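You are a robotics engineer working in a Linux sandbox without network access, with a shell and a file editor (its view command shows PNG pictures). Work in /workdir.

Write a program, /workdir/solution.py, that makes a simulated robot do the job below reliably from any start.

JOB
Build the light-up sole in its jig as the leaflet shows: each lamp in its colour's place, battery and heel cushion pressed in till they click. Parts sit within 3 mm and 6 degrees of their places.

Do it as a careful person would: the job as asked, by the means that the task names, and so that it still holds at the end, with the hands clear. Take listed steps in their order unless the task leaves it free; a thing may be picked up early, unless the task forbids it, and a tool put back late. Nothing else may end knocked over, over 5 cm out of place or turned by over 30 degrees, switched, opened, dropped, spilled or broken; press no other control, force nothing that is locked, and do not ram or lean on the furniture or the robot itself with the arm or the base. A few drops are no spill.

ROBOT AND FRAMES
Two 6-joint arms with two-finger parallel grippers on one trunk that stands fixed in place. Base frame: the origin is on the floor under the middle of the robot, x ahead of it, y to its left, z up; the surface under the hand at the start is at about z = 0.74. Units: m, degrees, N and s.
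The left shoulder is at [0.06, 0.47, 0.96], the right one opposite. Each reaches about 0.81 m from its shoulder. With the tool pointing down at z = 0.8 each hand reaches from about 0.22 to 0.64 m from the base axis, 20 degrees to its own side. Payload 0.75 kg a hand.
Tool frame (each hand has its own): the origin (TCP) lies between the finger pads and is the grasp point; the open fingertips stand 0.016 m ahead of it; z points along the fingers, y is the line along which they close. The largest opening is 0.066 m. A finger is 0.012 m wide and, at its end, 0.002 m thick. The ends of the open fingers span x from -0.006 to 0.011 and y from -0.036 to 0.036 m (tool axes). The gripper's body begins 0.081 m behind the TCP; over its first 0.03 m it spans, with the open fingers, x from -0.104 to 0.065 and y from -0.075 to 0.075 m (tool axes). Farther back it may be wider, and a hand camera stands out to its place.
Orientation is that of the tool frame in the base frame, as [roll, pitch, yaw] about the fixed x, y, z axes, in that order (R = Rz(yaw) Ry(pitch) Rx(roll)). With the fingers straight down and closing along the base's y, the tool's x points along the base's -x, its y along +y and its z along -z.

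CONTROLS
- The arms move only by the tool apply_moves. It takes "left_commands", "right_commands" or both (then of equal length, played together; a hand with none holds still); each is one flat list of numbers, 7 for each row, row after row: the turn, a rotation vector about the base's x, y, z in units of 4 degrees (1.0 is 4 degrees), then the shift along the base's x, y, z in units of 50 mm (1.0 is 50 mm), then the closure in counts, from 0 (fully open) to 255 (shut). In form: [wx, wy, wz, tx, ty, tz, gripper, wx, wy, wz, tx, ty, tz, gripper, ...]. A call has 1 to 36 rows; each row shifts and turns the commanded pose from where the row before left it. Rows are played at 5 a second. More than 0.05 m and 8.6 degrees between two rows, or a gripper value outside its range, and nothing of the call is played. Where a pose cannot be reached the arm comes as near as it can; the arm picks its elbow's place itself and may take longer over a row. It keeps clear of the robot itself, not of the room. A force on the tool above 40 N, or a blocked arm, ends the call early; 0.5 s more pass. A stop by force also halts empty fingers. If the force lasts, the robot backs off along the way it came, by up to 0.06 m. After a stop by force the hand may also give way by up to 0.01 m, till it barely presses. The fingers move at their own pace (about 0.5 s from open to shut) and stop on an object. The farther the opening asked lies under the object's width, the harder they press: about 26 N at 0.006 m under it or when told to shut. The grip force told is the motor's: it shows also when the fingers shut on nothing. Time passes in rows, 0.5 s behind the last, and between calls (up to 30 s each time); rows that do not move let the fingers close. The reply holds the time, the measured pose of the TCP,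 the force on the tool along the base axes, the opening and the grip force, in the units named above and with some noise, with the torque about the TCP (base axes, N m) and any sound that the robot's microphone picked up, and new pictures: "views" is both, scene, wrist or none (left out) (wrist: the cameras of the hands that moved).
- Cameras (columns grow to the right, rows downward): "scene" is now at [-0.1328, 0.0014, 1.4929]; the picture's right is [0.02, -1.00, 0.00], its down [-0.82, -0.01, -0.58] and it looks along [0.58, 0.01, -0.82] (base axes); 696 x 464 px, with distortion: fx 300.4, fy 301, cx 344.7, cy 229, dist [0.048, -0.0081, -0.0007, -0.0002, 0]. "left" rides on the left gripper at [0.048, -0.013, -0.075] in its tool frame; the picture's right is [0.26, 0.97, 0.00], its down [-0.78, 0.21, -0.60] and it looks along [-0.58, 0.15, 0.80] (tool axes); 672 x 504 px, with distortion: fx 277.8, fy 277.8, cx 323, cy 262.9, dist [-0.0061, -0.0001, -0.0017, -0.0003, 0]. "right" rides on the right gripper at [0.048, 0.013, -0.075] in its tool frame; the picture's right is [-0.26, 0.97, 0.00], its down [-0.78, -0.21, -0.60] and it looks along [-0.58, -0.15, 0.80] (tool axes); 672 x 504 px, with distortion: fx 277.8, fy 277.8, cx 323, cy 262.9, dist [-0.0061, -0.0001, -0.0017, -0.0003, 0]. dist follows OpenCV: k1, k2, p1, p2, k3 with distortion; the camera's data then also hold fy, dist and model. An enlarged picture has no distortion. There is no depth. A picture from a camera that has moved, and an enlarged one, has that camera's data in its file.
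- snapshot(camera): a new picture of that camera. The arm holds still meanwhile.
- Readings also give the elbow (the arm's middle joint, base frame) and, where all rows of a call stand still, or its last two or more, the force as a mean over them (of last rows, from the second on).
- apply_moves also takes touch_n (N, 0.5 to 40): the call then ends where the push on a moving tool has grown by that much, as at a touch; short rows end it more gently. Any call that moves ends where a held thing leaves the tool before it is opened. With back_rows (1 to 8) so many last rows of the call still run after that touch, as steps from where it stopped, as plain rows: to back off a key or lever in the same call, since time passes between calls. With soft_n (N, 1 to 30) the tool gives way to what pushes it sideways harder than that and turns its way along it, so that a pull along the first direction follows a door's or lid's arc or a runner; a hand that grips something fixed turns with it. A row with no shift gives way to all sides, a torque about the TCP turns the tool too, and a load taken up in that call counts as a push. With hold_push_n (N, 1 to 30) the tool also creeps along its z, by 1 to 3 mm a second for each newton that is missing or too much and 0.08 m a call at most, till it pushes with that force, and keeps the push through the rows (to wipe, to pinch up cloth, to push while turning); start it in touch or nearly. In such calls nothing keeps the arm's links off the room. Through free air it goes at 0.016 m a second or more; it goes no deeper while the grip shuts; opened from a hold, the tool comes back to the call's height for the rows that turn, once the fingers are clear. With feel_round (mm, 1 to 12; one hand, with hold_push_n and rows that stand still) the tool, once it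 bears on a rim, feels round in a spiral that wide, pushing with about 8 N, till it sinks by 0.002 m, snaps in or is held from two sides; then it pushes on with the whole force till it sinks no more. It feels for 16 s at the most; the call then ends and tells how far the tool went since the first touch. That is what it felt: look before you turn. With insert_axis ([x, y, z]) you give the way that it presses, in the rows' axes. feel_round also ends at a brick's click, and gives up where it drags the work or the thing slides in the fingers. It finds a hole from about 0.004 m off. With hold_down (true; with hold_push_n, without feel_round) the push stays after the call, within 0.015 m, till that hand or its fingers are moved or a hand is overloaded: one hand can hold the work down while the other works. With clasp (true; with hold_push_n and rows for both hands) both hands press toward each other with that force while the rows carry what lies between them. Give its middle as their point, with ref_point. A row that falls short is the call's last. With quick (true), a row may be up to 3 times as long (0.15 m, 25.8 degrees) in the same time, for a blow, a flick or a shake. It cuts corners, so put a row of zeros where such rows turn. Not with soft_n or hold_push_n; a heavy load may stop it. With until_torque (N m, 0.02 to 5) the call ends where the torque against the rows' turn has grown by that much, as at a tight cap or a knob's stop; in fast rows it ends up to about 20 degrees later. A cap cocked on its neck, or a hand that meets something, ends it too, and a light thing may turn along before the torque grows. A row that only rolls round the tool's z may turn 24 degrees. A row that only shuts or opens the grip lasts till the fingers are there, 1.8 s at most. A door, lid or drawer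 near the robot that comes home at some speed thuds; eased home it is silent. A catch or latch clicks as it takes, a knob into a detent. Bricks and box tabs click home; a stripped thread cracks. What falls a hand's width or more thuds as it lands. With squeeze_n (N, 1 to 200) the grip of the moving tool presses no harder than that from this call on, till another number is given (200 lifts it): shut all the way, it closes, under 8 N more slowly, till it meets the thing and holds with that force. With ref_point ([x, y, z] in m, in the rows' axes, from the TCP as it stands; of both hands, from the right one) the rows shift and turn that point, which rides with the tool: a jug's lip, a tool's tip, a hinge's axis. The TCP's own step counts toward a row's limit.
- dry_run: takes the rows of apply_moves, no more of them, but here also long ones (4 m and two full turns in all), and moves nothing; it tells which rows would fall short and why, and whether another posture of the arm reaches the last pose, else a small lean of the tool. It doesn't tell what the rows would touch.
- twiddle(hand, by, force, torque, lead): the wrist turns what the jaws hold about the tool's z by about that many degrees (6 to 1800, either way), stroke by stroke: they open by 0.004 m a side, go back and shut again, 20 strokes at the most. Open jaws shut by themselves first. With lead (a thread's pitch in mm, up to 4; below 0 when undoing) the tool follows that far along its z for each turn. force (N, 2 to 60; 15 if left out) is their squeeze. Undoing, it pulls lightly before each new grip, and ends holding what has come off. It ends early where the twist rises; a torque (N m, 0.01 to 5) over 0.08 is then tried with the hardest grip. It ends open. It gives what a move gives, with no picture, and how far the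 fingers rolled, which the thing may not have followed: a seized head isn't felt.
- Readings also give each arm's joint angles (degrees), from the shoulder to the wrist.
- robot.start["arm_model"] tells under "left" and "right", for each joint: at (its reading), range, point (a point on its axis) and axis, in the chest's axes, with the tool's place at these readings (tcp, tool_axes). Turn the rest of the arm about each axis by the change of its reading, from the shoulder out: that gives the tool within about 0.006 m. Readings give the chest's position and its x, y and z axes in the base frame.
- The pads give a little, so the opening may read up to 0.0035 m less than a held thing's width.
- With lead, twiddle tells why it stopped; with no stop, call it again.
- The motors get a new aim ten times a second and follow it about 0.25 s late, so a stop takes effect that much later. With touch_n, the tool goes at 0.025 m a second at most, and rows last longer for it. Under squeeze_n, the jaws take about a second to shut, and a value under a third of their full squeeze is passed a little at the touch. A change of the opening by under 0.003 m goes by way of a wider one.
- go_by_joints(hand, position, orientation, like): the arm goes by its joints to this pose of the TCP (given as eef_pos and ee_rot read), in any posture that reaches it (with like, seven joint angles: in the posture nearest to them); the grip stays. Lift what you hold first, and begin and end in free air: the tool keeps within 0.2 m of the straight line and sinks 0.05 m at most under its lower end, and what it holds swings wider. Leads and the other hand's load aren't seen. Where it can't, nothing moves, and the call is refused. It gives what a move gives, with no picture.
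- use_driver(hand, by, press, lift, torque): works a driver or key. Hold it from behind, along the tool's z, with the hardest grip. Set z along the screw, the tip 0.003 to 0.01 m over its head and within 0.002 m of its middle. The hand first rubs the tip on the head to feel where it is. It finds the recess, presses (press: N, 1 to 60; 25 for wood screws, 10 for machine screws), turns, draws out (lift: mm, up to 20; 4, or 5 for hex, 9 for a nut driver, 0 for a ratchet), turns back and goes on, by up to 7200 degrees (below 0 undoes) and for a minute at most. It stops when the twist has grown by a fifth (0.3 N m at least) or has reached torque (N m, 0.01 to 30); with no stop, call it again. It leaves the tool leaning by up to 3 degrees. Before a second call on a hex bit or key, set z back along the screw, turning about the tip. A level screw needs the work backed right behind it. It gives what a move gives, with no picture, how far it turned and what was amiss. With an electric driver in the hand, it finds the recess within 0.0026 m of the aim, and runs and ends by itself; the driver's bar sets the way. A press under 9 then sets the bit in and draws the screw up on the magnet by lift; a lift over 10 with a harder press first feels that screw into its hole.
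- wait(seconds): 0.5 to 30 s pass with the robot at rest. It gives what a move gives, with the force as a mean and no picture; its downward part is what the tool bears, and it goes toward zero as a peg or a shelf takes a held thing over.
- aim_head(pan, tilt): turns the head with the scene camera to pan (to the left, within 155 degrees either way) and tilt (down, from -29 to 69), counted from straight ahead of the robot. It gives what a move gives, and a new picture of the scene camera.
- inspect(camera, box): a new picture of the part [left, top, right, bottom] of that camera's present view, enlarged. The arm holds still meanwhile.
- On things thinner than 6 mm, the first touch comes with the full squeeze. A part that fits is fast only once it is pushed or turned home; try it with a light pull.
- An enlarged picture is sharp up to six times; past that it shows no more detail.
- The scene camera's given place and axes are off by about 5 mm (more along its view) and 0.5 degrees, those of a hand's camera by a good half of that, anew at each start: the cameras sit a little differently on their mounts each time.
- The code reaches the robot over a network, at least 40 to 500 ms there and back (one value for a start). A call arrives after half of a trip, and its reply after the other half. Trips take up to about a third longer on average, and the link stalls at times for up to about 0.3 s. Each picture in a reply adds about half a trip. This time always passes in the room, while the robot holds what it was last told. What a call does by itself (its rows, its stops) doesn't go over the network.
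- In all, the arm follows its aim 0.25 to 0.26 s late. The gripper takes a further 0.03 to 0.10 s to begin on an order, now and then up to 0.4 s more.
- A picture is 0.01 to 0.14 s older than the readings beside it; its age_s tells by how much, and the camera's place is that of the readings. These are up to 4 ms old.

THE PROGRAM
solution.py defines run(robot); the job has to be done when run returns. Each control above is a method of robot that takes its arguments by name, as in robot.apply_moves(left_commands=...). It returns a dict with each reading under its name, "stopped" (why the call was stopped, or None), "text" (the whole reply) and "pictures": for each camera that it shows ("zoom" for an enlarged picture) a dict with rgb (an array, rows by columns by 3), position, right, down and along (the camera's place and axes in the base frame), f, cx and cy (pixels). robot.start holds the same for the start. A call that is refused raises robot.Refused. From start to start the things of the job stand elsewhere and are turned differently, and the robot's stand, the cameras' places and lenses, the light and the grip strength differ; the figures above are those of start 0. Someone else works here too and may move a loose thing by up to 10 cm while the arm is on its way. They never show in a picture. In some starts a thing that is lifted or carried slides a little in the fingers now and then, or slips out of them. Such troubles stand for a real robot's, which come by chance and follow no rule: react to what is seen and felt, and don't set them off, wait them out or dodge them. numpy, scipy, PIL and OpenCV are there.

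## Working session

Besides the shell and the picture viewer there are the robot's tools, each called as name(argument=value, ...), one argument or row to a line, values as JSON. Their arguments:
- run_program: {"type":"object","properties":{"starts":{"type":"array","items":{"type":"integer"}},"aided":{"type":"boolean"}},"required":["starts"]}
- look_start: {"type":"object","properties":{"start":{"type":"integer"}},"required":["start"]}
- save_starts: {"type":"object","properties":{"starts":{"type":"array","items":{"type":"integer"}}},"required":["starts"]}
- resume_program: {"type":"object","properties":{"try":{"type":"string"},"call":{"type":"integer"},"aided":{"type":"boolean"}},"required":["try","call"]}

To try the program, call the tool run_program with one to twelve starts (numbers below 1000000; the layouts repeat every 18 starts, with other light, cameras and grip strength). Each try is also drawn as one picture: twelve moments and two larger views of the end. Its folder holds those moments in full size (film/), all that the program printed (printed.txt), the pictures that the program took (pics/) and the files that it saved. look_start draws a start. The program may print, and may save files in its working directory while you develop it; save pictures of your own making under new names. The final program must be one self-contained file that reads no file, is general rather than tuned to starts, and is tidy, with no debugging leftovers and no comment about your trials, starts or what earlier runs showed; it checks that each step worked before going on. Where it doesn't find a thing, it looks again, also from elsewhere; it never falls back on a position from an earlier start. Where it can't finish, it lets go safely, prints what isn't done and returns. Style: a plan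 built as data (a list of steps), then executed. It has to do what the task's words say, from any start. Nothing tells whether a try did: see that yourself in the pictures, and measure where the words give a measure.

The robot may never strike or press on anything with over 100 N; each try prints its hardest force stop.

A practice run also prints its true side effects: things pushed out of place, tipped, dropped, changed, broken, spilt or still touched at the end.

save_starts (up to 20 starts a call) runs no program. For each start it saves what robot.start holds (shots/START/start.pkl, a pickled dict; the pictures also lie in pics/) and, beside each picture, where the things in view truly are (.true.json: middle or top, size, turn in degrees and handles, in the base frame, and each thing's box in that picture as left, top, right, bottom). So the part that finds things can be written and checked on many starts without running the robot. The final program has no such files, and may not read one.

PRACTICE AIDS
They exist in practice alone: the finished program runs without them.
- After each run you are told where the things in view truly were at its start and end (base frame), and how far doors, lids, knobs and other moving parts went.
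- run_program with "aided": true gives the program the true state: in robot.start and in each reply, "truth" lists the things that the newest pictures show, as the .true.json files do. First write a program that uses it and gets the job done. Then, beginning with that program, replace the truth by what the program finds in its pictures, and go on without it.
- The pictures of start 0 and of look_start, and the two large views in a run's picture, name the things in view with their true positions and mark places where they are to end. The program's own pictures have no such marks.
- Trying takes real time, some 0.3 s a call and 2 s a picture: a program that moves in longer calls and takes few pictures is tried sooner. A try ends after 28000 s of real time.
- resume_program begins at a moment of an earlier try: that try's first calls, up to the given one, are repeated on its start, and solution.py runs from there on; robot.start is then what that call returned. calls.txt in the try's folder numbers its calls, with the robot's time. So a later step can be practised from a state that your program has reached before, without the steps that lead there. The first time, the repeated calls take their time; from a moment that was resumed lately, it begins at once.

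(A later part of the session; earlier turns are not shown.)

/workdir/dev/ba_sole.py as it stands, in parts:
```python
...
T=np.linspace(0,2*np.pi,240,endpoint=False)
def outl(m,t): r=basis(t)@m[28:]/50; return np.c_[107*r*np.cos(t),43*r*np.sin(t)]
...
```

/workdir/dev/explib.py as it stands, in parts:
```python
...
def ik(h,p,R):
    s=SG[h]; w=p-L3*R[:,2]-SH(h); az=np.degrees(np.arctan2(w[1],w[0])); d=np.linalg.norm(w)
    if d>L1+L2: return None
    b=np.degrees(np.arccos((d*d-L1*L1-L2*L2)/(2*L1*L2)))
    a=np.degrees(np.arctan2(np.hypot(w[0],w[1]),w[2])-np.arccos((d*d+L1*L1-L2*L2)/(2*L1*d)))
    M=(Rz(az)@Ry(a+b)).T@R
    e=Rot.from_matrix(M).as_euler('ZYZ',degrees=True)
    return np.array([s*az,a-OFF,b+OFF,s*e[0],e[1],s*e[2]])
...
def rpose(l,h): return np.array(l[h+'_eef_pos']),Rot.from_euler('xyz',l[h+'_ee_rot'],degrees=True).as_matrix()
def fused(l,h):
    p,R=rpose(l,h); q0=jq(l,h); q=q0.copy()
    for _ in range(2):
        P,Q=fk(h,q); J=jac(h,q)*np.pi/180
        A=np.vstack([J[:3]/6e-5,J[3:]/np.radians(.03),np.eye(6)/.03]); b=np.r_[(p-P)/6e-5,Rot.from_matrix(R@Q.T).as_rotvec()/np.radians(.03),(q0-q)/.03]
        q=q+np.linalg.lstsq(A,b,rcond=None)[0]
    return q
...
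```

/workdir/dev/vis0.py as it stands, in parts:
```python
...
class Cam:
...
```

View /tmp/a.png

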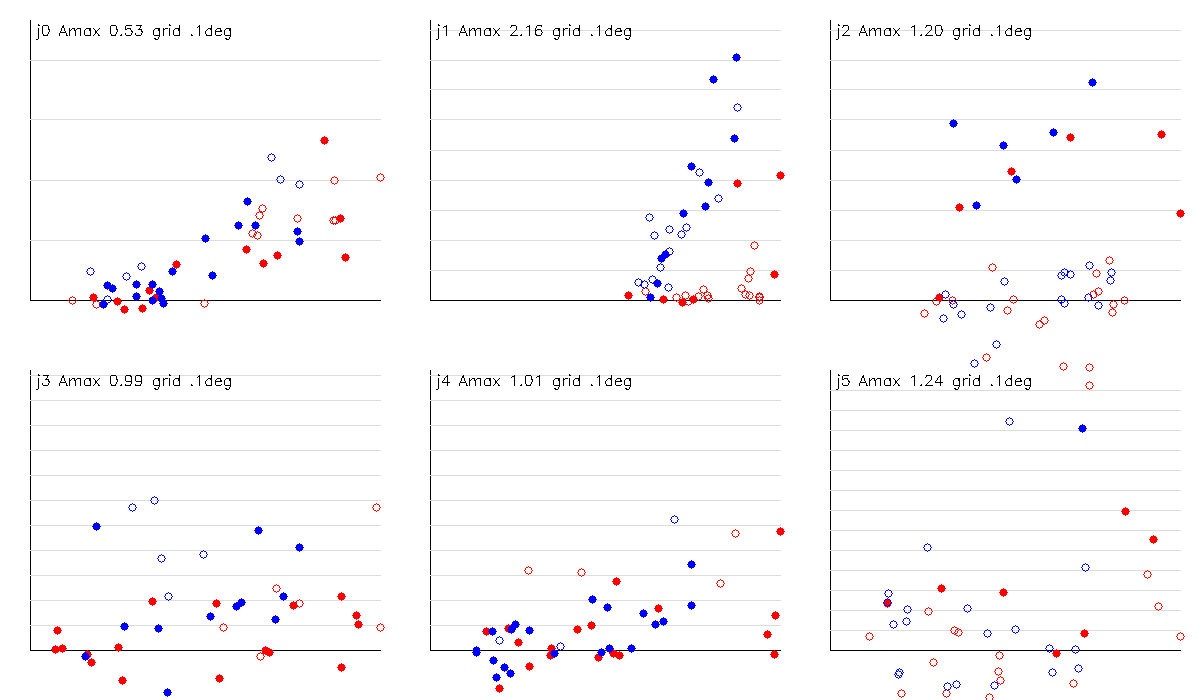

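```bash
cd /workdir; cat > /tmp/fr.py <<'EOF'
import sys,glob; sys.path.insert(0,'/workdir/dev')
from explib import *
L=pickle.load(open(sorted(glob.glob('/workdir/runs/009*/log.pkl'))[-1],'rb')); h='left'
np.set_printoptions(precision=2,suppress=True,linewidth=220)
for j in (0,1,4):
    S=[r for t,r in L if t==f'j{j}']; qc=np.array([ik(h,*r['cmd'][h]) for r in S]); qm=np.array([fused(r['last'],h) for r in S])
    print('series',j)
    for k in (2,3,4,5): print('  ',k,(qm-qc)[:,k])
out=pickle.load(open(sorted(glob.glob('/workdir/runs/*/pulse.pkl'))[-1],'rb'))
for d,A,dq in out[100:116]: print(A,dq)
EOF
python3 /tmp/fr.py
```

```text
series 0
   2 [0.23 0.25 0.24 0.26 0.27 0.35 0.35 0.35 0.27 0.26 0.25 0.25 0.27 0.26 0.25 0.25 0.3  0.26 0.27 0.24 0.22 0.17]
   3 [-0.02 -0.02 -0.01  0.01  0.01  0.1   0.09  0.07  0.09  0.1   0.08  0.08  0.07  0.19  0.09  0.09  0.17  0.38  0.14  0.08  0.08  0.07]
   4 [ 0.11  0.08  0.07  0.06  0.06  0.08  0.07  0.18  0.24  0.25  0.27  0.26  0.28  0.26  0.16  0.09 -0.17 -0.    0.25  0.27  0.31  0.37]
   5 [ 0.19  0.13  0.15  0.13  0.12  0.01  0.01  0.13  0.09  0.1   0.12  0.12  0.12 -0.29  0.12  0.13 -0.11 -0.38 -0.23 -0.18 -0.18 -0.18]
series 1
   2 [0.26 0.35 0.35 0.34 0.32 0.34 0.55 0.94 0.84 0.82 0.76 0.78 0.76 0.74 0.45 0.46 0.48 0.48 0.46 0.53 0.66 0.66]
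   3 [ 0.    0.09  0.29  0.3   0.21  0.31 -0.29 -0.21 -0.07 -0.02 -0.03 -0.    0.11 -0.11  0.18  0.09 -0.11  0.08 -0.09 -0.12 -0.19 -0.16]
   4 [-0.05 -0.15  0.25 -0.07  0.24  0.05 -0.26 -0.44 -0.26 -0.27 -0.24 -0.14  0.11 -0.17  0.24  0.05  0.08  0.09 -0.12 -0.15 -0.23 -0.22]
   5 [ 0.29  0.13  0.02 -0.07  0.03 -0.27  0.5   0.42  0.32  0.31  0.32  0.22  0.13  0.39 -0.21  0.02  0.33  0.2   0.22  0.23  0.22  0.24]
series 4
   2 [0.65 0.61 0.51 0.4  0.37 0.4  0.37 0.31 0.32 0.31 0.27 0.26 0.27 0.26 0.22 0.07 0.25 0.2  0.16 0.22 0.22 0.18]
   3 [ 0.1   0.16  0.17  0.09  0.1   0.12  0.08  0.01  0.01  0.01  0.02  0.07  0.39  0.28  0.19  0.2  -0.11 -0.1   0.18  0.17  0.2   0.29]
   4 [-0.21 -0.12 -0.26  0.23 -0.1  -0.09 -0.13 -0.17 -0.17 -0.18 -0.15  0.22  0.31  0.4   0.15  0.53  0.02  0.42  0.4   0.37  0.37  0.36]
   5 [ 0.12  0.09 -0.11  0.03  0.02  0.01  0.01  0.04  0.04  0.04  0.03  0.01 -0.38 -0.06 -0.08 -0.11  0.22  0.22  0.02  0.03  0.02 -0.19]
[ 0.34 -0.   -0.4   0.    0.   -0.  ] [ 0.12 -0.01 -0.02 -0.1  -0.07  0.13]
[ 0.   -1.38  0.    0.    0.   -0.42] [-0.03 -0.22  0.29 -0.11 -0.18  0.18]
[ 0.    0.   -0.   -0.49  0.   -0.  ] [ 0.01 -0.02  0.24 -0.38 -0.13  0.22]
[ 0.    0.   -0.    0.    0.16 -0.  ] [ 0.   -0.    0.47 -0.27 -0.31  0.32]
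[ 0.2   0.   -0.96  0.    0.    0.  ] [ 0.   -0.01 -0.07  0.19  0.   -0.28]
[ 0.   1.7 -0.   0.   0.  -0.2] [-0.04  0.31  0.26 -0.05 -0.34 -0.24]
[ 0.    0.   -0.    0.58  0.   -0.  ] [-0.01 -0.03  0.04  0.17  0.05 -0.16]
[ 0.   -0.    0.   -0.    0.18 -0.  ] [ 0.01  0.   -0.01 -0.16  0.07  0.25]
[ 0.28 -0.   -0.45 -0.    0.   -0.  ] [ 0.04 -0.03  0.05 -0.09 -0.3   0.19]
[ 0.   -1.47 -0.   -0.    0.   -0.27] [-0.   -0.04  0.07  0.02 -0.36 -0.14]
[ 0.   -0.    0.    0.76  0.   -0.  ] [-0.02  0.   -0.02  0.41  0.08 -0.31]
[ 0.   -0.   -0.    0.   -0.38 -0.  ] [-0.    0.   -0.03 -0.22 -0.01 -0.1 ]
[ 0.27  0.   -0.49  0.    0.    0.  ] [ 0.1   0.01  0.21 -0.42 -0.39  0.58]
[ 0.   -1.37 -0.    0.    0.   -0.58] [-0.01 -0.07  0.09 -0.2  -0.13  0.18]
[ 0.    0.   -0.   -0.29  0.   -0.  ] [-0.01 -0.    0.26 -0.57 -0.27  0.61]
[ 0.    0.   -0.   -0.   -0.71 -0.  ] [ 0.02 -0.04  0.05 -0.41 -0.52  0.22]
```

```bash
mkdir -p /workdir/src; cd /workdir; cat > /tmp/o.py <<'EOF'
import sys; sys.path.insert(0,'/workdir/dev')
from ba_sole import *
from scipy.interpolate import CubicSpline
m=np.load('/workdir/dev/sole_m.npy')
t=np.linspace(0,2*np.pi,2000,endpoint=False); P=outl(m,t)
for N in (20,24,28,32):
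    K=outl(m,np.linspace(0,2*np.pi,N,endpoint=False)).round(1)
    cs=CubicSpline(np.arange(N+1),np.vstack([K,K[:1]]),bc_type='periodic'); Q=cs(np.linspace(0,N,8000))
    from scipy.spatial import cKDTree
    print(N,cKDTree(Q).query(P)[0].max())
    if N==28: print([tuple(k) for k in K.tolist()])
import pickle
for s in (0,5,9):
    d=pickle.load(open(f'/workdir/shots/{s}/start.pkl','rb'))
    for h in ('left','right'):
        a=d['arm_model'][h]; R=np.array(a['tool_axes']).T; C=np.array(d['chest axes']).T; p=np.array(d['chest position'])+C@a['tcp']; R=C@R
        c=d['pictures'][h]; M=np.array([c['right'],c['down'],c['along']]).T
        print(h,np.round(R.T@(c['position']-p),4),np.round((R.T@M).T,4).tolist(),np.round(p-d[h+'_eef_pos'],4))
EOF
python3 /tmp/o.py
```

```text
20 0.5192177038412963
24 0.2124993423846157
28 0.15707504309690937
[(110.2, 0.0), (110.3, 10.1), (105.9, 20.5), (95.4, 30.6), (77.7, 39.1), (51.7, 43.1), (22.8, 40.2), (0.0, 35.3), (-19.1, 33.6), (-40.5, 33.8), (-66.4, 33.5), (-88.0, 28.2), (-98.2, 19.0), (-102.4, 9.4), (-103.3, 0.0), (-102.2, -9.4), (-97.7, -18.9), (-87.4, -28.0), (-66.2, -33.3), (-41.5, -34.7), (-20.7, -36.4), (-0.0, -39.4), (24.2, -42.6), (50.5, -42.2), (73.0, -36.8), (89.8, -28.8), (100.8, -19.5), (107.2, -9.8)]
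32 0.09677544194106513
left [ 0.0484 -0.013  -0.0753] [[0.2565, 0.9665, -0.0014], [-0.7758, 0.2049, -0.5969], [-0.5766, 0.1542, 0.8023]] [ 0.     -0.0001 -0.0001]
right [ 0.0492  0.0119 -0.0749] [[-0.2555, 0.9668, -0.0013], [-0.7758, -0.206, -0.5964], [-0.5768, -0.1513, 0.8027]] [ 0.0001 -0.0002  0.    ]
left [ 0.0484 -0.0128 -0.0753] [[0.256, 0.9666, -0.001], [-0.7765, 0.2051, -0.5958], [-0.5757, 0.1533, 0.8032]] [-0.0001  0.0001  0.0001]
right [ 0.0494  0.0136 -0.0748] [[-0.256, 0.9666, -0.0003], [-0.7765, -0.2058, -0.5955], [-0.5759, -0.1524, 0.8033]] [-0.0002 -0.0001  0.    ]
left [ 0.0479 -0.0126 -0.075 ] [[0.255, 0.9669, -0.0013], [-0.7767, 0.204, -0.5959], [-0.5759, 0.1529, 0.803]] [-0.0001  0.0001  0.0001]
right [ 0.0472  0.0123 -0.0748] [[-0.2568, 0.9665, -0.0006], [-0.7764, -0.2067, -0.5954], [-0.5755, -0.1524, 0.8034]] [-0.0002  0.0001  0.0001]
```

```bash
cd /workdir; cat > /tmp/o.py <<'EOF'
import sys; sys.path.insert(0,'/workdir/dev')
from explib import *
from vis0 import Cam
np.set_printoptions(precision=2,suppress=True,linewidth=220)
L=pickle.load(open('/workdir/runs/007_start15/log.pkl','rb')); h='left'; n=0
for t,r in L:
    if r['pictures'] and n<12:
        l=r.get('last',r); c=Cam(r['pictures'].get('left') or r['pictures']['zoom']); p,R=rpose(l,h); n+=1
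        print(t,R.T@(c.p-p)*1e3,Rot.from_matrix(R.T@c.R).as_rotvec(degrees=True),list(r['pictures']),(r['pictures'].get('left') or r['pictures']['zoom'])['age_s'])
D=pickle.load(open('/workdir/dev/cal.pkl','rb'))
for k,v in D.items():
    h=k[1]; A=np.array([rpose(l[0],h)[1].T@(l[1]-rpose(l[0],h)[0])*1e3 for l in v]); print(k,A.mean(0),A.std(0))
from ba_sole import *
m=np.load('/workdir/dev/sole_m.npy')
K=outl(m,np.linspace(0,2*np.pi,32,endpoint=False)); P=outl(m,np.linspace(0,2*np.pi,2000)); c=(P.max(0)+P.min(0))/2; print(c)
print([tuple(k) for k in (K-c).round(1).tolist()]); print(m[:15].reshape(3,5)[:,:2]-c,m[15:27].reshape(6,2)-c)
EOF
python3 /tmp/o.py
```

```text
start [ 48.1  -12.93 -75.28] [-31.2  -23.91  72.35] ['scene', 'right', 'left'] 0.02
jig [ 48.24 -12.69 -75.  ] [-31.12 -24.03  72.31] ['left'] 0.014
zjig [ 48.38 -12.69 -75.04] [-31.12 -24.    72.31] ['zoom'] 0.02
jig [ 48.45 -12.36 -75.18] [-31.18 -24.03  72.33] ['left'] 0.021
zjig [ 48.27 -12.46 -75.05] [-31.18 -24.06  72.32] ['zoom'] 0.015
jig [ 48.22 -12.64 -74.89] [-31.16 -24.06  72.34] ['left'] 0.035
zjig [ 48.3  -12.54 -74.84] [-31.16 -24.05  72.34] ['zoom'] 0.039
jig [ 48.36 -12.67 -75.3 ] [-31.2  -24.    72.39] ['left'] 0.026
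zjig [ 48.5  -12.57 -75.34] [-31.2  -23.98  72.39] ['zoom'] 0.013
jig [ 48.27 -12.47 -74.93] [-31.25 -24.01  72.4 ] ['left'] 0.037
jig [ 48.79 -12.58 -75.22] [-31.16 -24.02  72.41] ['left'] 0.035
jig [ 48.58 -12.32 -74.92] [-31.18 -24.01  72.42] ['left'] 0.022
('008_start1', 'left') [ 48.18 -12.83 -75.19] [0.2  0.21 0.21]
('008_start1', 'right') [ 48.14  12.71 -74.74] [0.69 1.03 0.37]
('008_start21', 'left') [ 48.14 -12.77 -75.13] [0.3  0.27 0.17]
('008_start21', 'right') [ 48.1   13.06 -75.18] [0.71 0.83 0.48]
[3.66 0.  ]
[(106.5, -0.0), (106.8, 8.8), (103.8, 17.9), (96.5, 26.9), (83.9, 35.2), (65.1, 41.4), (40.6, 43.0), (15.9, 39.5), (-3.7, 35.3), (-20.3, 33.6), (-38.4, 33.7), (-60.1, 34.0), (-82.3, 31.6), (-96.7, 25.0), (-103.3, 16.6), (-106.3, 8.2), (-107.0, -0.0), (-106.1, -8.2), (-102.9, -16.5), (-96.1, -24.8), (-81.7, -31.4), (-60.3, -34.1), (-39.7, -35.0), (-21.8, -36.7), (-3.7, -39.4), (17.3, -42.3), (40.5, -42.8), (61.6, -39.2), (78.5, -33.0), (90.9, -25.4), (99.1, -17.1), (104.0, -8.6)]
[[-71.06   0.42]
 [-11.16  -0.55]
 [ 57.78   1.46]] [[-32.13  22.61]
 [ 11.83  27.38]
 [ 55.81  31.67]
 [-32.16 -24.61]
 [ 11.81 -30.68]
 [ 55.78 -29.41]]
```

```bash
cd /workdir; ls; ls dev runs; cat dev/explib.py; cat dev/vis0.py
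```

```text
dev
pics
runs
shots
solution.py
src
start0
dev:
ba_sole.py
cal.pkl
cal_pnp.py
e1.py
e2.py
e3.py
e4.py
e5.py
e6.py
explib.py
mont.py
sole_m.npy
vis0.py

runs:
002_start1
003_start0
004_start1
004_start2
004_start3
004_start4
004_start5
004_start6
005_start0
006_start4
007_start15
008_start1
008_start21
009_start0
010_start0
import numpy as np, pickle
from scipy.spatial.transform import Rotation as Rot
DOWN=np.diag([-1.,1.,-1.])
def Rz(a): return Rot.from_euler('z',a,degrees=True).as_matrix()
class X:
    def __init__(s,robot):
        s.r=robot; s.last=robot.start; s.log=[]; s.cmd={}; s.grip={'left':0,'right':0}
        for h in ('left','right'): s.cmd[h]=s.pose(h)
        s.log.append(('start',robot.start))
    def pose(s,h):
        return np.array(s.last[h+'_eef_pos']),Rot.from_euler('xyz',s.last[h+'_ee_rot'],degrees=True).as_matrix()
    def call(s,name,tag='',**k):
        r=getattr(s.r,name)(**k)
        if 'left_eef_pos' in r: s.last=r
        rr=dict(r); rr['cmd']={h:(c[0].copy(),c[1].copy()) for h,c in s.cmd.items()}; rr['last']={a:b for a,b in s.last.items() if a not in('pictures','truth','text')}
        s.log.append((tag or name,rr)); return r
    def go(s,h,p,R=None,grip=None,step=0.03,tag='',hold=0,**k):
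        p0,R0=s.cmd[h]; p=np.array(p,float); R=R0 if R is None else R
        if grip is not None: s.grip[h]=grip
        w=Rot.from_matrix(R@R0.T).as_rotvec(degrees=True); d=p-p0
        n=int(max(1,np.ceil(np.linalg.norm(d)/step),np.ceil(np.linalg.norm(w)/7)))
        rows=(list(w/n/4)+list(d/n/0.05)+[s.grip[h]])*n+([0]*6+[s.grip[h]])*hold
        s.cmd[h]=(p,R)
        while len(rows)>36*7:
            s.call('apply_moves',**{h+'_commands':rows[:252]}); rows=rows[252:]
        r=s.call('apply_moves',tag=tag,**{h+'_commands':rows},**k)
        if r['stopped']: print('STOP',r['stopped'])
        return r
    def show(s,h,tag=''):
        p,R=s.pose(h); c=s.cmd[h]
        print(tag,h,'t',s.last['t'],'err mm',np.round((p-c[0])*1e3,1),'deg',np.round(Rot.from_matrix(R@c[1].T).as_rotvec(degrees=True),2),'F',s.last[h+'_force'],'open',s.last[h+'_opening'],'gf',s.last[h+'_grasp_force'])
    def save(s): pickle.dump(s.log,open('log.pkl','wb'))
    def truth(s,name): return [t for t in s.r.start['truth'] if t['name']==name]
def px(p,Xw):
    d=np.array(Xw)-p['position']
    return p['cx']+p['f']*d@p['right']/(d@p['along']),p['cy']+p['f']*d@p['down']/(d@p['along'])
def Ry(a): return Rot.from_euler('y',a,degrees=True).as_matrix()
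def Rx(a): return Rot.from_euler('x',a,degrees=True).as_matrix()
SG={'left':-1,'right':1}
L1,L2,L3,OFF=0.30595,0.29986,0.19976,11.236
def SH(h): return np.array([0.06,-0.47*SG[h],0.96])
def fk(h,q):
    s=SG[h]; A=Rz(s*q[0]); a=np.radians(q[1]+OFF); f=np.radians(q[1]+q[2])
    W=SH(h)+A@np.array([L1*np.sin(a)+L2*np.sin(f),0,L1*np.cos(a)+L2*np.cos(f)])
    R=A@Ry(q[1]+q[2])@Rz(s*q[3])@Ry(q[4])@Rz(s*q[5])
    return W+L3*R[:,2],R
def ik(h,p,R):
    s=SG[h]; w=p-L3*R[:,2]-SH(h); az=np.degrees(np.arctan2(w[1],w[0])); d=np.linalg.norm(w)
    if d>L1+L2: return None
    b=np.degrees(np.arccos((d*d-L1*L1-L2*L2)/(2*L1*L2)))
    a=np.degrees(np.arctan2(np.hypot(w[0],w[1]),w[2])-np.arccos((d*d+L1*L1-L2*L2)/(2*L1*d)))
    M=(Rz(az)@Ry(a+b)).T@R
    e=Rot.from_matrix(M).as_euler('ZYZ',degrees=True)
    return np.array([s*az,a-OFF,b+OFF,s*e[0],e[1],s*e[2]])
def ori(psi,th): return Rz(psi)@Ry(-th)@DOWN
def jq(r,h): return np.array(r[h+'_joint angles'])[[0,1,3,4,5,6]]
class Y(X):
    def __init__(s,robot):
        super().__init__(robot); s.ang={h:(0.,0.) for h in SG}
        for h in SG: s.cmd[h]=(s.cmd[h][0],DOWN)
    def to(s,h,tip,psi=None,th=None,grip=None,hold=0,tag='',step=0.03,**k):
        p0,R0=s.cmd[h]; a0=np.array(s.ang[h]); a1=np.array([a0[0] if psi is None else psi,a0[1] if th is None else th])
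        t0=p0+0.016*R0[:,2]; tip=np.array(tip,float)
        if grip is not None: s.grip[h]=grip
        n=int(max(1,np.ceil(np.linalg.norm(tip-t0)/step),np.ceil(np.linalg.norm(a1-a0)/8)))
        rows=[]
        for i in range(1,n+1):
            R=ori(*(a0+(a1-a0)*i/n)); p=t0+(tip-t0)*i/n-0.016*R[:,2]
            q=ik(h,p,R)
            if q is None or q[1]>70 or abs(q[5])>175: print('UNREACH',tag,i,n,q)
            rows+=list(Rot.from_matrix(R@R0.T).as_rotvec(degrees=True)/4)+list((p-p0)/0.05)+[s.grip[h]]; p0,R0=p,R
        rows+=([0]*6+[s.grip[h]])*hold
        s.cmd[h]=(p0,R0); s.ang[h]=tuple(a1)
        while len(rows)>252:
            s.call('apply_moves',**{h+'_commands':rows[:252]}); rows=rows[252:]
        r=s.call('apply_moves',tag=tag,**{h+'_commands':rows},**k)
        if r['stopped'] or 'out of reach' in r['text']: print('STOP',tag,r['stopped'],[l for l in r['text'].split('\n') if 'reach' in l])
        return r
    def sj(s,h,tag=''):
        qc=ik(h,*s.cmd[h]); qm=ik(h,*s.pose(h)); p,R=s.pose(h)
        print(tag,'t',s.last['t'],'q',np.round(qm,1),'q-qc',np.round(qm-qc,2),'mm',np.round((p-s.cmd[h][0])*1e3,1),'F',s.last[h+'_force'])
def jac(h,q):
    p,R=fk(h,q); J=np.zeros((6,6))
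    for j in range(6):
        d=np.zeros(6); d[j]=1e-3; p2,R2=fk(h,q+d); J[:3,j]=(p2-p)/np.radians(1e-3); J[3:,j]=Rot.from_matrix(R2@R.T).as_rotvec()/np.radians(1e-3)
    return J
def rpose(l,h): return np.array(l[h+'_eef_pos']),Rot.from_euler('xyz',l[h+'_ee_rot'],degrees=True).as_matrix()
def fused(l,h):
    p,R=rpose(l,h); q0=jq(l,h); q=q0.copy()
    for _ in range(2):
        P,Q=fk(h,q); J=jac(h,q)*np.pi/180
        A=np.vstack([J[:3]/6e-5,J[3:]/np.radians(.03),np.eye(6)/.03]); b=np.r_[(p-P)/6e-5,Rot.from_matrix(R@Q.T).as_rotvec()/np.radians(.03),(q0-q)/.03]
        q=q+np.linalg.lstsq(A,b,rcond=None)[0]
    return q
class Z(Y):
    def jmove(s,h,qs,tag='',**k):
        p0,R0=s.cmd[h]; rows=[]
        for q in qs:
            p,R=fk(h,q); rows+=list(Rot.from_matrix(R@R0.T).as_rotvec(degrees=True)/4)+list((p-p0)/0.05)+[s.grip[h]]; p0,R0=p,R
        s.cmd[h]=(p0,R0); r=s.call('apply_moves',tag=tag,**{h+'_commands':rows},**k)
        if r['stopped'] or 'out of reach' in r['text']: print('STOP',tag,r['stopped'],[l for l in r['text'].split('\n') if 'reach' in l])
        return r
    def gbj(s,h,tip,psi,th,tag='gbj'):
        R=ori(psi,th); p=np.array(tip)-0.016*R[:,2]; q=ik(h,p,R); s.cmd[h]=(p,R); s.ang[h]=(psi,th)
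        s.call('go_by_joints',tag=tag,hand=h,position=list(p),orientation=list(Rot.from_matrix(R).as_euler('xyz',degrees=True)),like=list(np.insert(q,2,0))); return q
import numpy as np, cv2, pickle
from scipy.spatial.transform import Rotation as Rot
class Cam:
    def __init__(s,p):
        s.p=np.array(p['position'],float); M=np.array([p['right'],p['down'],p['along']],float)
        U,_,V=np.linalg.svd(M); s.R=(U@V).T   # camera->world
        s.f=p['f']; s.fy=p.get('fy',p['f']); s.cx=p['cx']; s.cy=p['cy']; s.k=np.array(p.get('dist',np.zeros(5)),float); s.rgb=p['rgb']
    def pc(s,c):
        x=c[...,0]/c[...,2]; y=c[...,1]/c[...,2]; r=x*x+y*y; k=s.k; g=1+r*(k[0]+r*(k[1]+r*k[4]))
        return np.stack([s.cx+s.f*(x*g+2*k[2]*x*y+k[3]*(r+2*x*x)),s.cy+s.fy*(y*g+k[2]*(r+2*y*y)+2*k[3]*x*y)],-1)
    def proj(s,X): return s.pc((np.asarray(X)-s.p)@s.R)
    def ray(s,uv):
        uv=np.asarray(uv,float).reshape(-1,1,2)
        n=cv2.undistortPoints(uv,np.array([[s.f,0,s.cx],[0,s.fy,s.cy],[0,0,1]]),s.k)[:,0]
        return np.c_[n,np.ones(len(n))]@s.R.T
    def hit(s,uv,z):
        d=s.ray(uv); return s.p+d*((z-s.p[2])/d[:,2])[:,None]
def rectify(c,o,z,hw,hh,res):
    # sole frame: u=-y, v=+x
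    U,V=np.meshgrid(np.arange(-hw,hw,res),-np.arange(-hh,hh,res))
    X=np.stack([o[0]+V,o[1]-U,np.full_like(U,z)],-1); uv=c.proj(X).astype(np.float32)
    return cv2.remap(c.rgb,uv[...,0],uv[...,1],cv2.INTER_CUBIC)
from scipy.ndimage import gaussian_filter1d
def rrect(l,w,r,seg=3):
    P=[]
    for k,(sx,sy) in enumerate(((1,1),(-1,1),(-1,-1),(1,-1))):
        for a in np.radians(90*k+np.linspace(0,90,seg+1)):
            P.append([sx*(l/2-r)+r*np.cos(a),sy*(w/2-r)+r*np.sin(a)])
    return np.array(P)
def along(P,counts):
    Q=np.roll(P,-1,0); pts=[];tan=[]
    for a,b,n in zip(P,Q,counts):
        for t in (np.arange(n)+.5)/n: pts.append(a+(b-a)*t); tan.append((b-a)/np.linalg.norm(b-a))
    return np.array(pts),np.array(tan)
def search(img,uv,n,half,sig=1.0):
    s=np.arange(-half-3,half+3.01,0.5); t=np.c_[-n[:,1],n[:,0]]; prof=0
    for k in (-1,0,1):
        g=(uv[:,None]+k*t[:,None]+s[None,:,None]*n[:,None]).astype(np.float32)
        prof=prof+cv2.remap(img,g[...,0],g[...,1],cv2.INTER_CUBIC,borderMode=cv2.BORDER_REPLICATE)/3
    g=-gaussian_filter1d(prof,sig*2,axis=1,order=1,mode='nearest')*2
    sc=g*np.exp(-0.5*(s/half)**2); sc[:,:6]=-1;sc[:,-6:]=-1
    i=sc.argmax(1); r=np.arange(len(i))
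    for _ in range(3): i=np.clip(i+np.sign(np.maximum(g[r,i+1]-g[r,i],0)-np.maximum(g[r,i-1]-g[r,i],0)).astype(int),5,len(s)-6)
    a,b,c=g[r,i-1],g[r,i],g[r,i+1]
    d=s[i]+0.25*np.clip((a-c)/np.minimum(a-2*b+c,-1e-9),-2,2)
    return d,b,prof[r,i-5],prof[r,i+5]
```

```bash
cd /workdir; cat dev/ba_sole.py; cat dev/cal_pnp.py; cat dev/mont.py; cat shots/0/pics/*scene*.true.json | head -c 5000
```

```text
import sys; sys.path.insert(0,'/workdir/dev')
from vis0 import *; from mont import mont
from scipy.optimize import least_squares
import copy
# initial outline from scene zoom
d=pickle.load(open('/workdir/runs/004_start1/survey.pkl','rb'))
im=rectify(Cam(d['jig']),(0.555,0.03),0.762,0.15,0.07,0.0002)
m=(im.min(2)>175).astype(np.uint8); m=cv2.morphologyEx(m,cv2.MORPH_OPEN,np.ones((9,9)))
m=cv2.morphologyEx(m,cv2.MORPH_CLOSE,np.ones((21,21)))
c=max(cv2.findContours(m,cv2.RETR_EXTERNAL,cv2.CHAIN_APPROX_NONE)[0],key=len)[:,0].astype(float)
c=np.c_[(c[:,0]-791)*.2,(330-c[:,1])*.2]
K=12
def basis(t): return np.stack([np.ones_like(t)]+[f(k*t) for k in range(1,K+1) for f in (np.cos,np.sin)],1)
t=np.arctan2(c[:,1]/43,c[:,0]/107); r=np.hypot(c[:,1]/43,c[:,0]/107)
co=np.linalg.lstsq(basis(t),r,rcond=None)[0]
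m0=np.r_[-71,-.1,42.8,35,5, -11.2,-.9,58.8,16,3, 57.8,1.8,48.8,31,13, -32.2,22.4,11.7,27.4,55.6,31.8,-32.2,-25,11.7,-30.8,55.6,-29.2,14.8,co*50]
T=np.linspace(0,2*np.pi,240,endpoint=False)
def outl(m,t): r=basis(t)@m[28:]/50; return np.c_[107*r*np.cos(t),43*r*np.sin(t)]
def model(m):
    P=[];Tn=[]
    for k in range(3):
        cu,cv,l,w,r=m[5*k:5*k+5]; poly=rrect(l,w,r)+[cu,cv]
        p0=rrect(*m0[5*k+2:5*k+5]); cnt=np.maximum(1,np.round(np.linalg.norm(np.roll(p0,-1,0)-p0,axis=1)/2)).astype(int)
        p,t=along(poly,cnt); P.append(p);Tn.append(-t)
    a=np.linspace(0,2*np.pi,24,endpoint=False)
    for k in range(6):
        P.append(m[15+2*k:17+2*k]+m[27]/2*np.c_[np.cos(a),np.sin(a)]);Tn.append(np.c_[np.sin(a),-np.cos(a)])
    p=outl(m,T); t=outl(m,T+1e-3)-p; P.append(p);Tn.append(t/np.linalg.norm(t,axis=1)[:,None])
    return np.vstack(P),np.vstack(Tn)
def W(P,o): return np.c_[o[0]+P[:,1]*1e-3,o[1]-P[:,0]*1e-3,np.full(len(P),0.762)]
def moved(c,x):
    d=copy.copy(c); d.p=c.p+x[:3]*1e-3; d.R=Rot.from_rotvec(x[3:6],degrees=True).as_matrix()@c.R; return d
def obs(c,o,m,half):
    P,Tn=model(m); uv=c.proj(W(P,o)); t=c.proj(W(P+Tn*.01,o))-uv; t/=np.linalg.norm(t,axis=1)[:,None]
    n=np.c_[-t[:,1],t[:,0]]
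    img=c.rgb.min(2).astype(np.float32); H,Wd=img.shape
    d,s,a,b=search(img,uv,n,half)
    ok=(uv[:,0]>8)&(uv[:,0]<Wd-8)&(uv[:,1]>8)&(uv[:,1]<H-8)&(s>8)&(a>130)
    return ok,uv+d[:,None]*n,n
def fit(c,o,m,halves):
    x=np.zeros(6); Pw=W(model(m)[0],o)
    for half in halves:
        ok,e,n=obs(moved(c,x),o,m,half)
        r=least_squares(lambda x:np.r_[((moved(c,x).proj(Pw[ok])-e[ok])*n[ok]).sum(1),x*0.02],x,loss='cauchy',f_scale=half/6); x=r.x
    return x,np.median(abs(r.fun)),ok.sum()
def coarse(c,o,m):
    P=model(m)[0]; res=1.0
    tpl=np.zeros((100,230),np.uint8); f=lambda p:np.round(np.c_[p[:,0]+115,50-p[:,1]]).astype(np.int32)
    cv2.fillPoly(tpl,[f(outl(m,T))],255)
    for k in range(3): cv2.fillPoly(tpl,[f(rrect(*m[5*k+2:5*k+5])+m[5*k:5*k+2])],0)
    im=(rectify(c,o,0.762,0.145,0.08,0.001).min(2)>160).astype(np.float32)
    s=cv2.matchTemplate(im,tpl.astype(np.float32)/255-0.5,cv2.TM_CCORR); y,x=np.unravel_index(s.argmax(),s.shape)
    return np.array([-(30-y),(x-30),0,0,0,0.])
if __name__=='__main__':
    L=pickle.load(open('/workdir/runs/007_start15/log.pkl','rb')); o=(0.555,0.23); V=[]
    for tag,r in L:
        if tag=='jig' and r['last']['left_opening']>0.06:
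            c=Cam(r['pictures']['left']); x0=coarse(c,o,m0); x,e,n=fit(moved(c,x0),o,m0,(12,10,8,6,5,4,3,3)); x+=x0; V.append([c,o,x,r])
        elif tag=='zjig':
            c=Cam(r['pictures']['zoom']); x0=V[-1][2]; x,e,n=fit(moved(c,x0),o,m0,(8,6,4,3,3)); x=x+x0; V.append([c,o,x,r])
        else: continue
        print(tag,np.round(x,1),round(e,2),n)
    for s,oy in ((1,.03),(2,.13),(3,.03),(4,-.02),(5,-.07),(6,.13)):
        c=Cam(pickle.load(open(f'/workdir/runs/004_start{s}/survey.pkl','rb'))['jig']); o=(0.555,oy)
        x0=coarse(c,o,m0); x,e,n=fit(moved(c,x0),o,m0,(6,4,3,3)); V.append([c,o,x+x0,None]); print('scene',np.round(x+x0,1),round(e,2),n)
    m=m0.copy(); nh=sum(v[3] is not None for v in V); V=V[:nh]
    for it in range(3):
        O=[obs(moved(c,x),o,m,3) for c,o,x,_ in V]
        def res(z):
            mm=z[:len(m)]; P=model(mm)[0]; out=[]
            for k,((c,o,_,_),(ok,e,n)) in enumerate(zip(V,O)):
                x=z[len(m)+6*k:len(m)+6*k+6]; out.append(((moved(c,x).proj(W(P[ok],o))-e[ok])*n[ok]).sum(1))
            ol=outl(mm,T)
            out.append(30*np.array([np.ptp(ol[:,0])-214,ol[:,0].max()+ol[:,0].min(),ol[:,1].max()+ol[:,1].min()]))
            return np.concatenate(out)
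        r=least_squares(res,np.r_[m,np.concatenate([v[2] for v in V])],loss='cauchy',f_scale=0.2,max_nfev=25); m=r.x[:len(m)]
        for k,v in enumerate(V): v[2]=r.x[len(m)+6*k:len(m)+6*k+6]
        print(np.median(abs(r.fun)))
    print(np.round(m[:15].reshape(3,5),2),np.round(m[15:28],2),np.ptp(outl(m,T),axis=0))
    for c,o,x,r in V:
        d=moved(c,x); tcp=np.array(r['last']['left_eef_pos']); t2=d.p+d.R@c.R.T@(tcp-c.p)
        print('f',c.f,'cam',np.round(x,2),'tcp err',np.round((t2-tcp)*1e3,1),r['last']['left_joint angles'])
    np.save('/workdir/dev/sole_m.npy',m)
import sys; sys.path.insert(0,'/workdir/dev')
from ba_sole import *
m=np.load('/workdir/dev/sole_m.npy')
def coarse2(c,o,m):
    tpl=np.zeros((100,230),np.uint8); f=lambda p:np.round(np.c_[p[:,0]+115,50-p[:,1]]).astype(np.int32)
    cv2.fillPoly(tpl,[f(outl(m,T))],255)
    for k in range(3): cv2.fillPoly(tpl,[f(rrect(*m[5*k+2:5*k+5])+m[5*k:5*k+2])],0)
    im=(rectify(c,o,0.762,0.175,0.11,0.001).min(2)>140).astype(np.float32); best=None
    for a in range(-8,9,2):
      for sc in (0.9,1,1.1):
        M=cv2.getRotationMatrix2D((115,50),a,sc); t=cv2.warpAffine(tpl,M,(230,100)).astype(np.float32)/255
        s=cv2.matchTemplate(im,t,cv2.TM_CCOEFF_NORMED); y,x=np.unravel_index(s.argmax(),s.shape)
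        if best is None or s.max()>best[0]: best=(s.max(),a,sc,x,y)
    _,a,sc,x,y=best
    P=outl(m,T)[::20]; Q=sc*P@Rot.from_euler('z',a,degrees=True).as_matrix()[:2,:2].T+[x-60,60-y]
    uv=c.proj(W(Q,o))
    return least_squares(lambda x:np.r_[(moved(c,x).proj(W(P,o))-uv).ravel(),x*[2,2,2,2,2,2]],np.zeros(6)).x
out={}
for run in ('008_start1','008_start21'):
    L=pickle.load(open(f'/workdir/runs/{run}/log.pkl','rb')); o=(0.555,0.03)
    for tag,r in L:
        if tag.startswith('cal'):
            h=tag[4:]; c=Cam(r['pictures']['zoom']); x0=coarse2(c,o,m); c0=moved(c,x0); x,e,n=fit(c0,o,m,(16,12,10,8,6,5,4,3,3)); d=moved(c0,x)
            if e<0.2 and n>300: out.setdefault((run,h),[]).append((r['last'],c.p,c.R,d.p,d.R,r['cmd'][h]))
            else: print('bad',run,h,round(e,2),n)
pickle.dump(out,open('/workdir/dev/cal.pkl','wb'))
np.set_printoptions(precision=1,suppress=True,linewidth=200)
for k,v in out.items():
    print(k,len(v)); h=k[1]
    for l,cp,cR,dp,dR,_ in v[::2]:
        tcp=np.array(l[h+'_eef_pos']); R=Rot.from_euler('xyz',l[h+'_ee_rot'],degrees=True).as_matrix(); w=Rot.from_matrix(dR@cR.T).as_rotvec(degrees=True)
        if k[0]=='008_start1': print(np.array(l[h+'_joint angles'])[[0,1,3,4,5,6]],'w',w,'tool',R.T@w,'tcp',(dp+dR@cR.T@(tcp-cp)-tcp)*1e3)
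import sys
from PIL import Image, ImageDraw
def mont(fs,cols,out='/tmp/a.png',w=None):
    ims=[Image.open(f).convert('RGB') if isinstance(f,str) else Image.fromarray(f) for f in fs]
    if w: ims=[i.resize((w,int(i.height*w/i.width)),Image.LANCZOS) for i in ims]
    cw=max(i.width for i in ims); ch=max(i.height for i in ims)
    W=Image.new('RGB',(cw*cols,ch*((len(ims)+cols-1)//cols)))
    for k,i in enumerate(ims):
        W.paste(i,((k%cols)*cw,(k//cols)*ch))
        if isinstance(fs[k],str): ImageDraw.Draw(W).text(((k%cols)*cw+2,(k//cols)*ch+2),fs[k].split('/')[-1],fill=(255,255,0))
    W.save(out)
if __name__=='__main__': mont(sys.argv[3:],int(sys.argv[1]),w=int(sys.argv[2]) or None)
{"time_s": 0.0, "things": [{"name": "flasher module", "centre": [0.403, 0.099, 0.745], "size": [0.042, 0.034, 0.01], "yaw": 72.0, "tilt": 0, "foot_top_z": [0.74, 0.75], "box": [309, 216, 326, 230]}, {"name": "sole stiffener", "centre": [0.588, 0.345, 0.747], "size": [0.058, 0.015, 0.014], "yaw": 167.0, "tilt": 0, "foot_top_z": [0.74, 0.754], "box": [242, 169, 255, 185]}, {"name": "forefoot pad", "centre": [0.655, 0.228, 0.747], "size": [0.048, 0.03, 0.014], "yaw": -148.0, "tilt": 0, "foot_top_z": [0.74, 0.754], "box": [280, 157, 291, 169]}, {"name": "lamp capsule", "centre": [0.352, -0.193, 0.747], "size": [0.014, 0.014, 0.015], "yaw": 78.0, "tilt": 0, "foot_top_z": [0.74, 0.755], "box": [414, 235, 419, 242]}, {"name": "lamp capsule", "centre": [0.499, 0.051, 0.747], "size": [0.014, 0.014, 0.015], "yaw": 55.0, "tilt": 0, "foot_top_z": [0.74, 0.755], "box": [333, 195, 337, 201]}, {"name": "lamp capsule", "centre": [0.535, -0.239, 0.747], "size": [0.014, 0.014, 0.015], "yaw": 109.0, "tilt": 0, "foot_top_z": [0.74, 0.755], "box": [422, 188, 427, 194]}, {"name": "lamp capsule", "centre": [0.408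, -0.029, 0.747], "size": [0.014, 0.014, 0.015], "yaw": 159.0, "tilt": 0, "foot_top_z": [0.74, 0.755], "box": [357, 219, 362, 225]}, {"name": "lamp capsule", "centre": [0.459, -0.009, 0.747], "size": [0.014, 0.014, 0.015], "yaw": -132.0, "tilt": 0, "foot_top_z": [0.74, 0.755], "box": [351, 206, 356, 211]}, {"name": "lamp capsule", "centre": [0.444, -0.084, 0.747], "size": [0.014, 0.014, 0.015], "yaw": -163.0, "tilt": 0, "foot_top_z": [0.74, 0.755], "box": [375, 210, 380, 215]}, {"name": "midsole", "centre": [0.61, -0.269, 0.748], "size": [0.204, 0.076, 0.017], "yaw": -93.0, "tilt": 0, "foot_top_z": [0.74, 0.757], "box": [400, 165, 462, 186]}, {"name": "flasher battery", "centre": [0.526, 0.207, 0.745], "size": [0.024, 0.016, 0.011], "yaw": -64.0, "tilt": 0, "foot_top_z": [0.74, 0.751], "box": [283, 188, 292, 195]}, {"name": "heel cushion", "centre": [0.482, 0.104, 0.745], "size": [0.03, 0.03, 0.01], "yaw": -2.0, "tilt": 0, "foot_top_z": [0.74, 0.75], "box": [313, 199, 323, 207]}, {"name": "outsole", "centre": [0.605, 0.03, 0.755], "size": [0.214, 0.086, 0.014], "yaw": -90.0, "tilt": 0, "foot_top_z": [0.748, 0.762], "box": [312, 164, 374, 184]}]}
```

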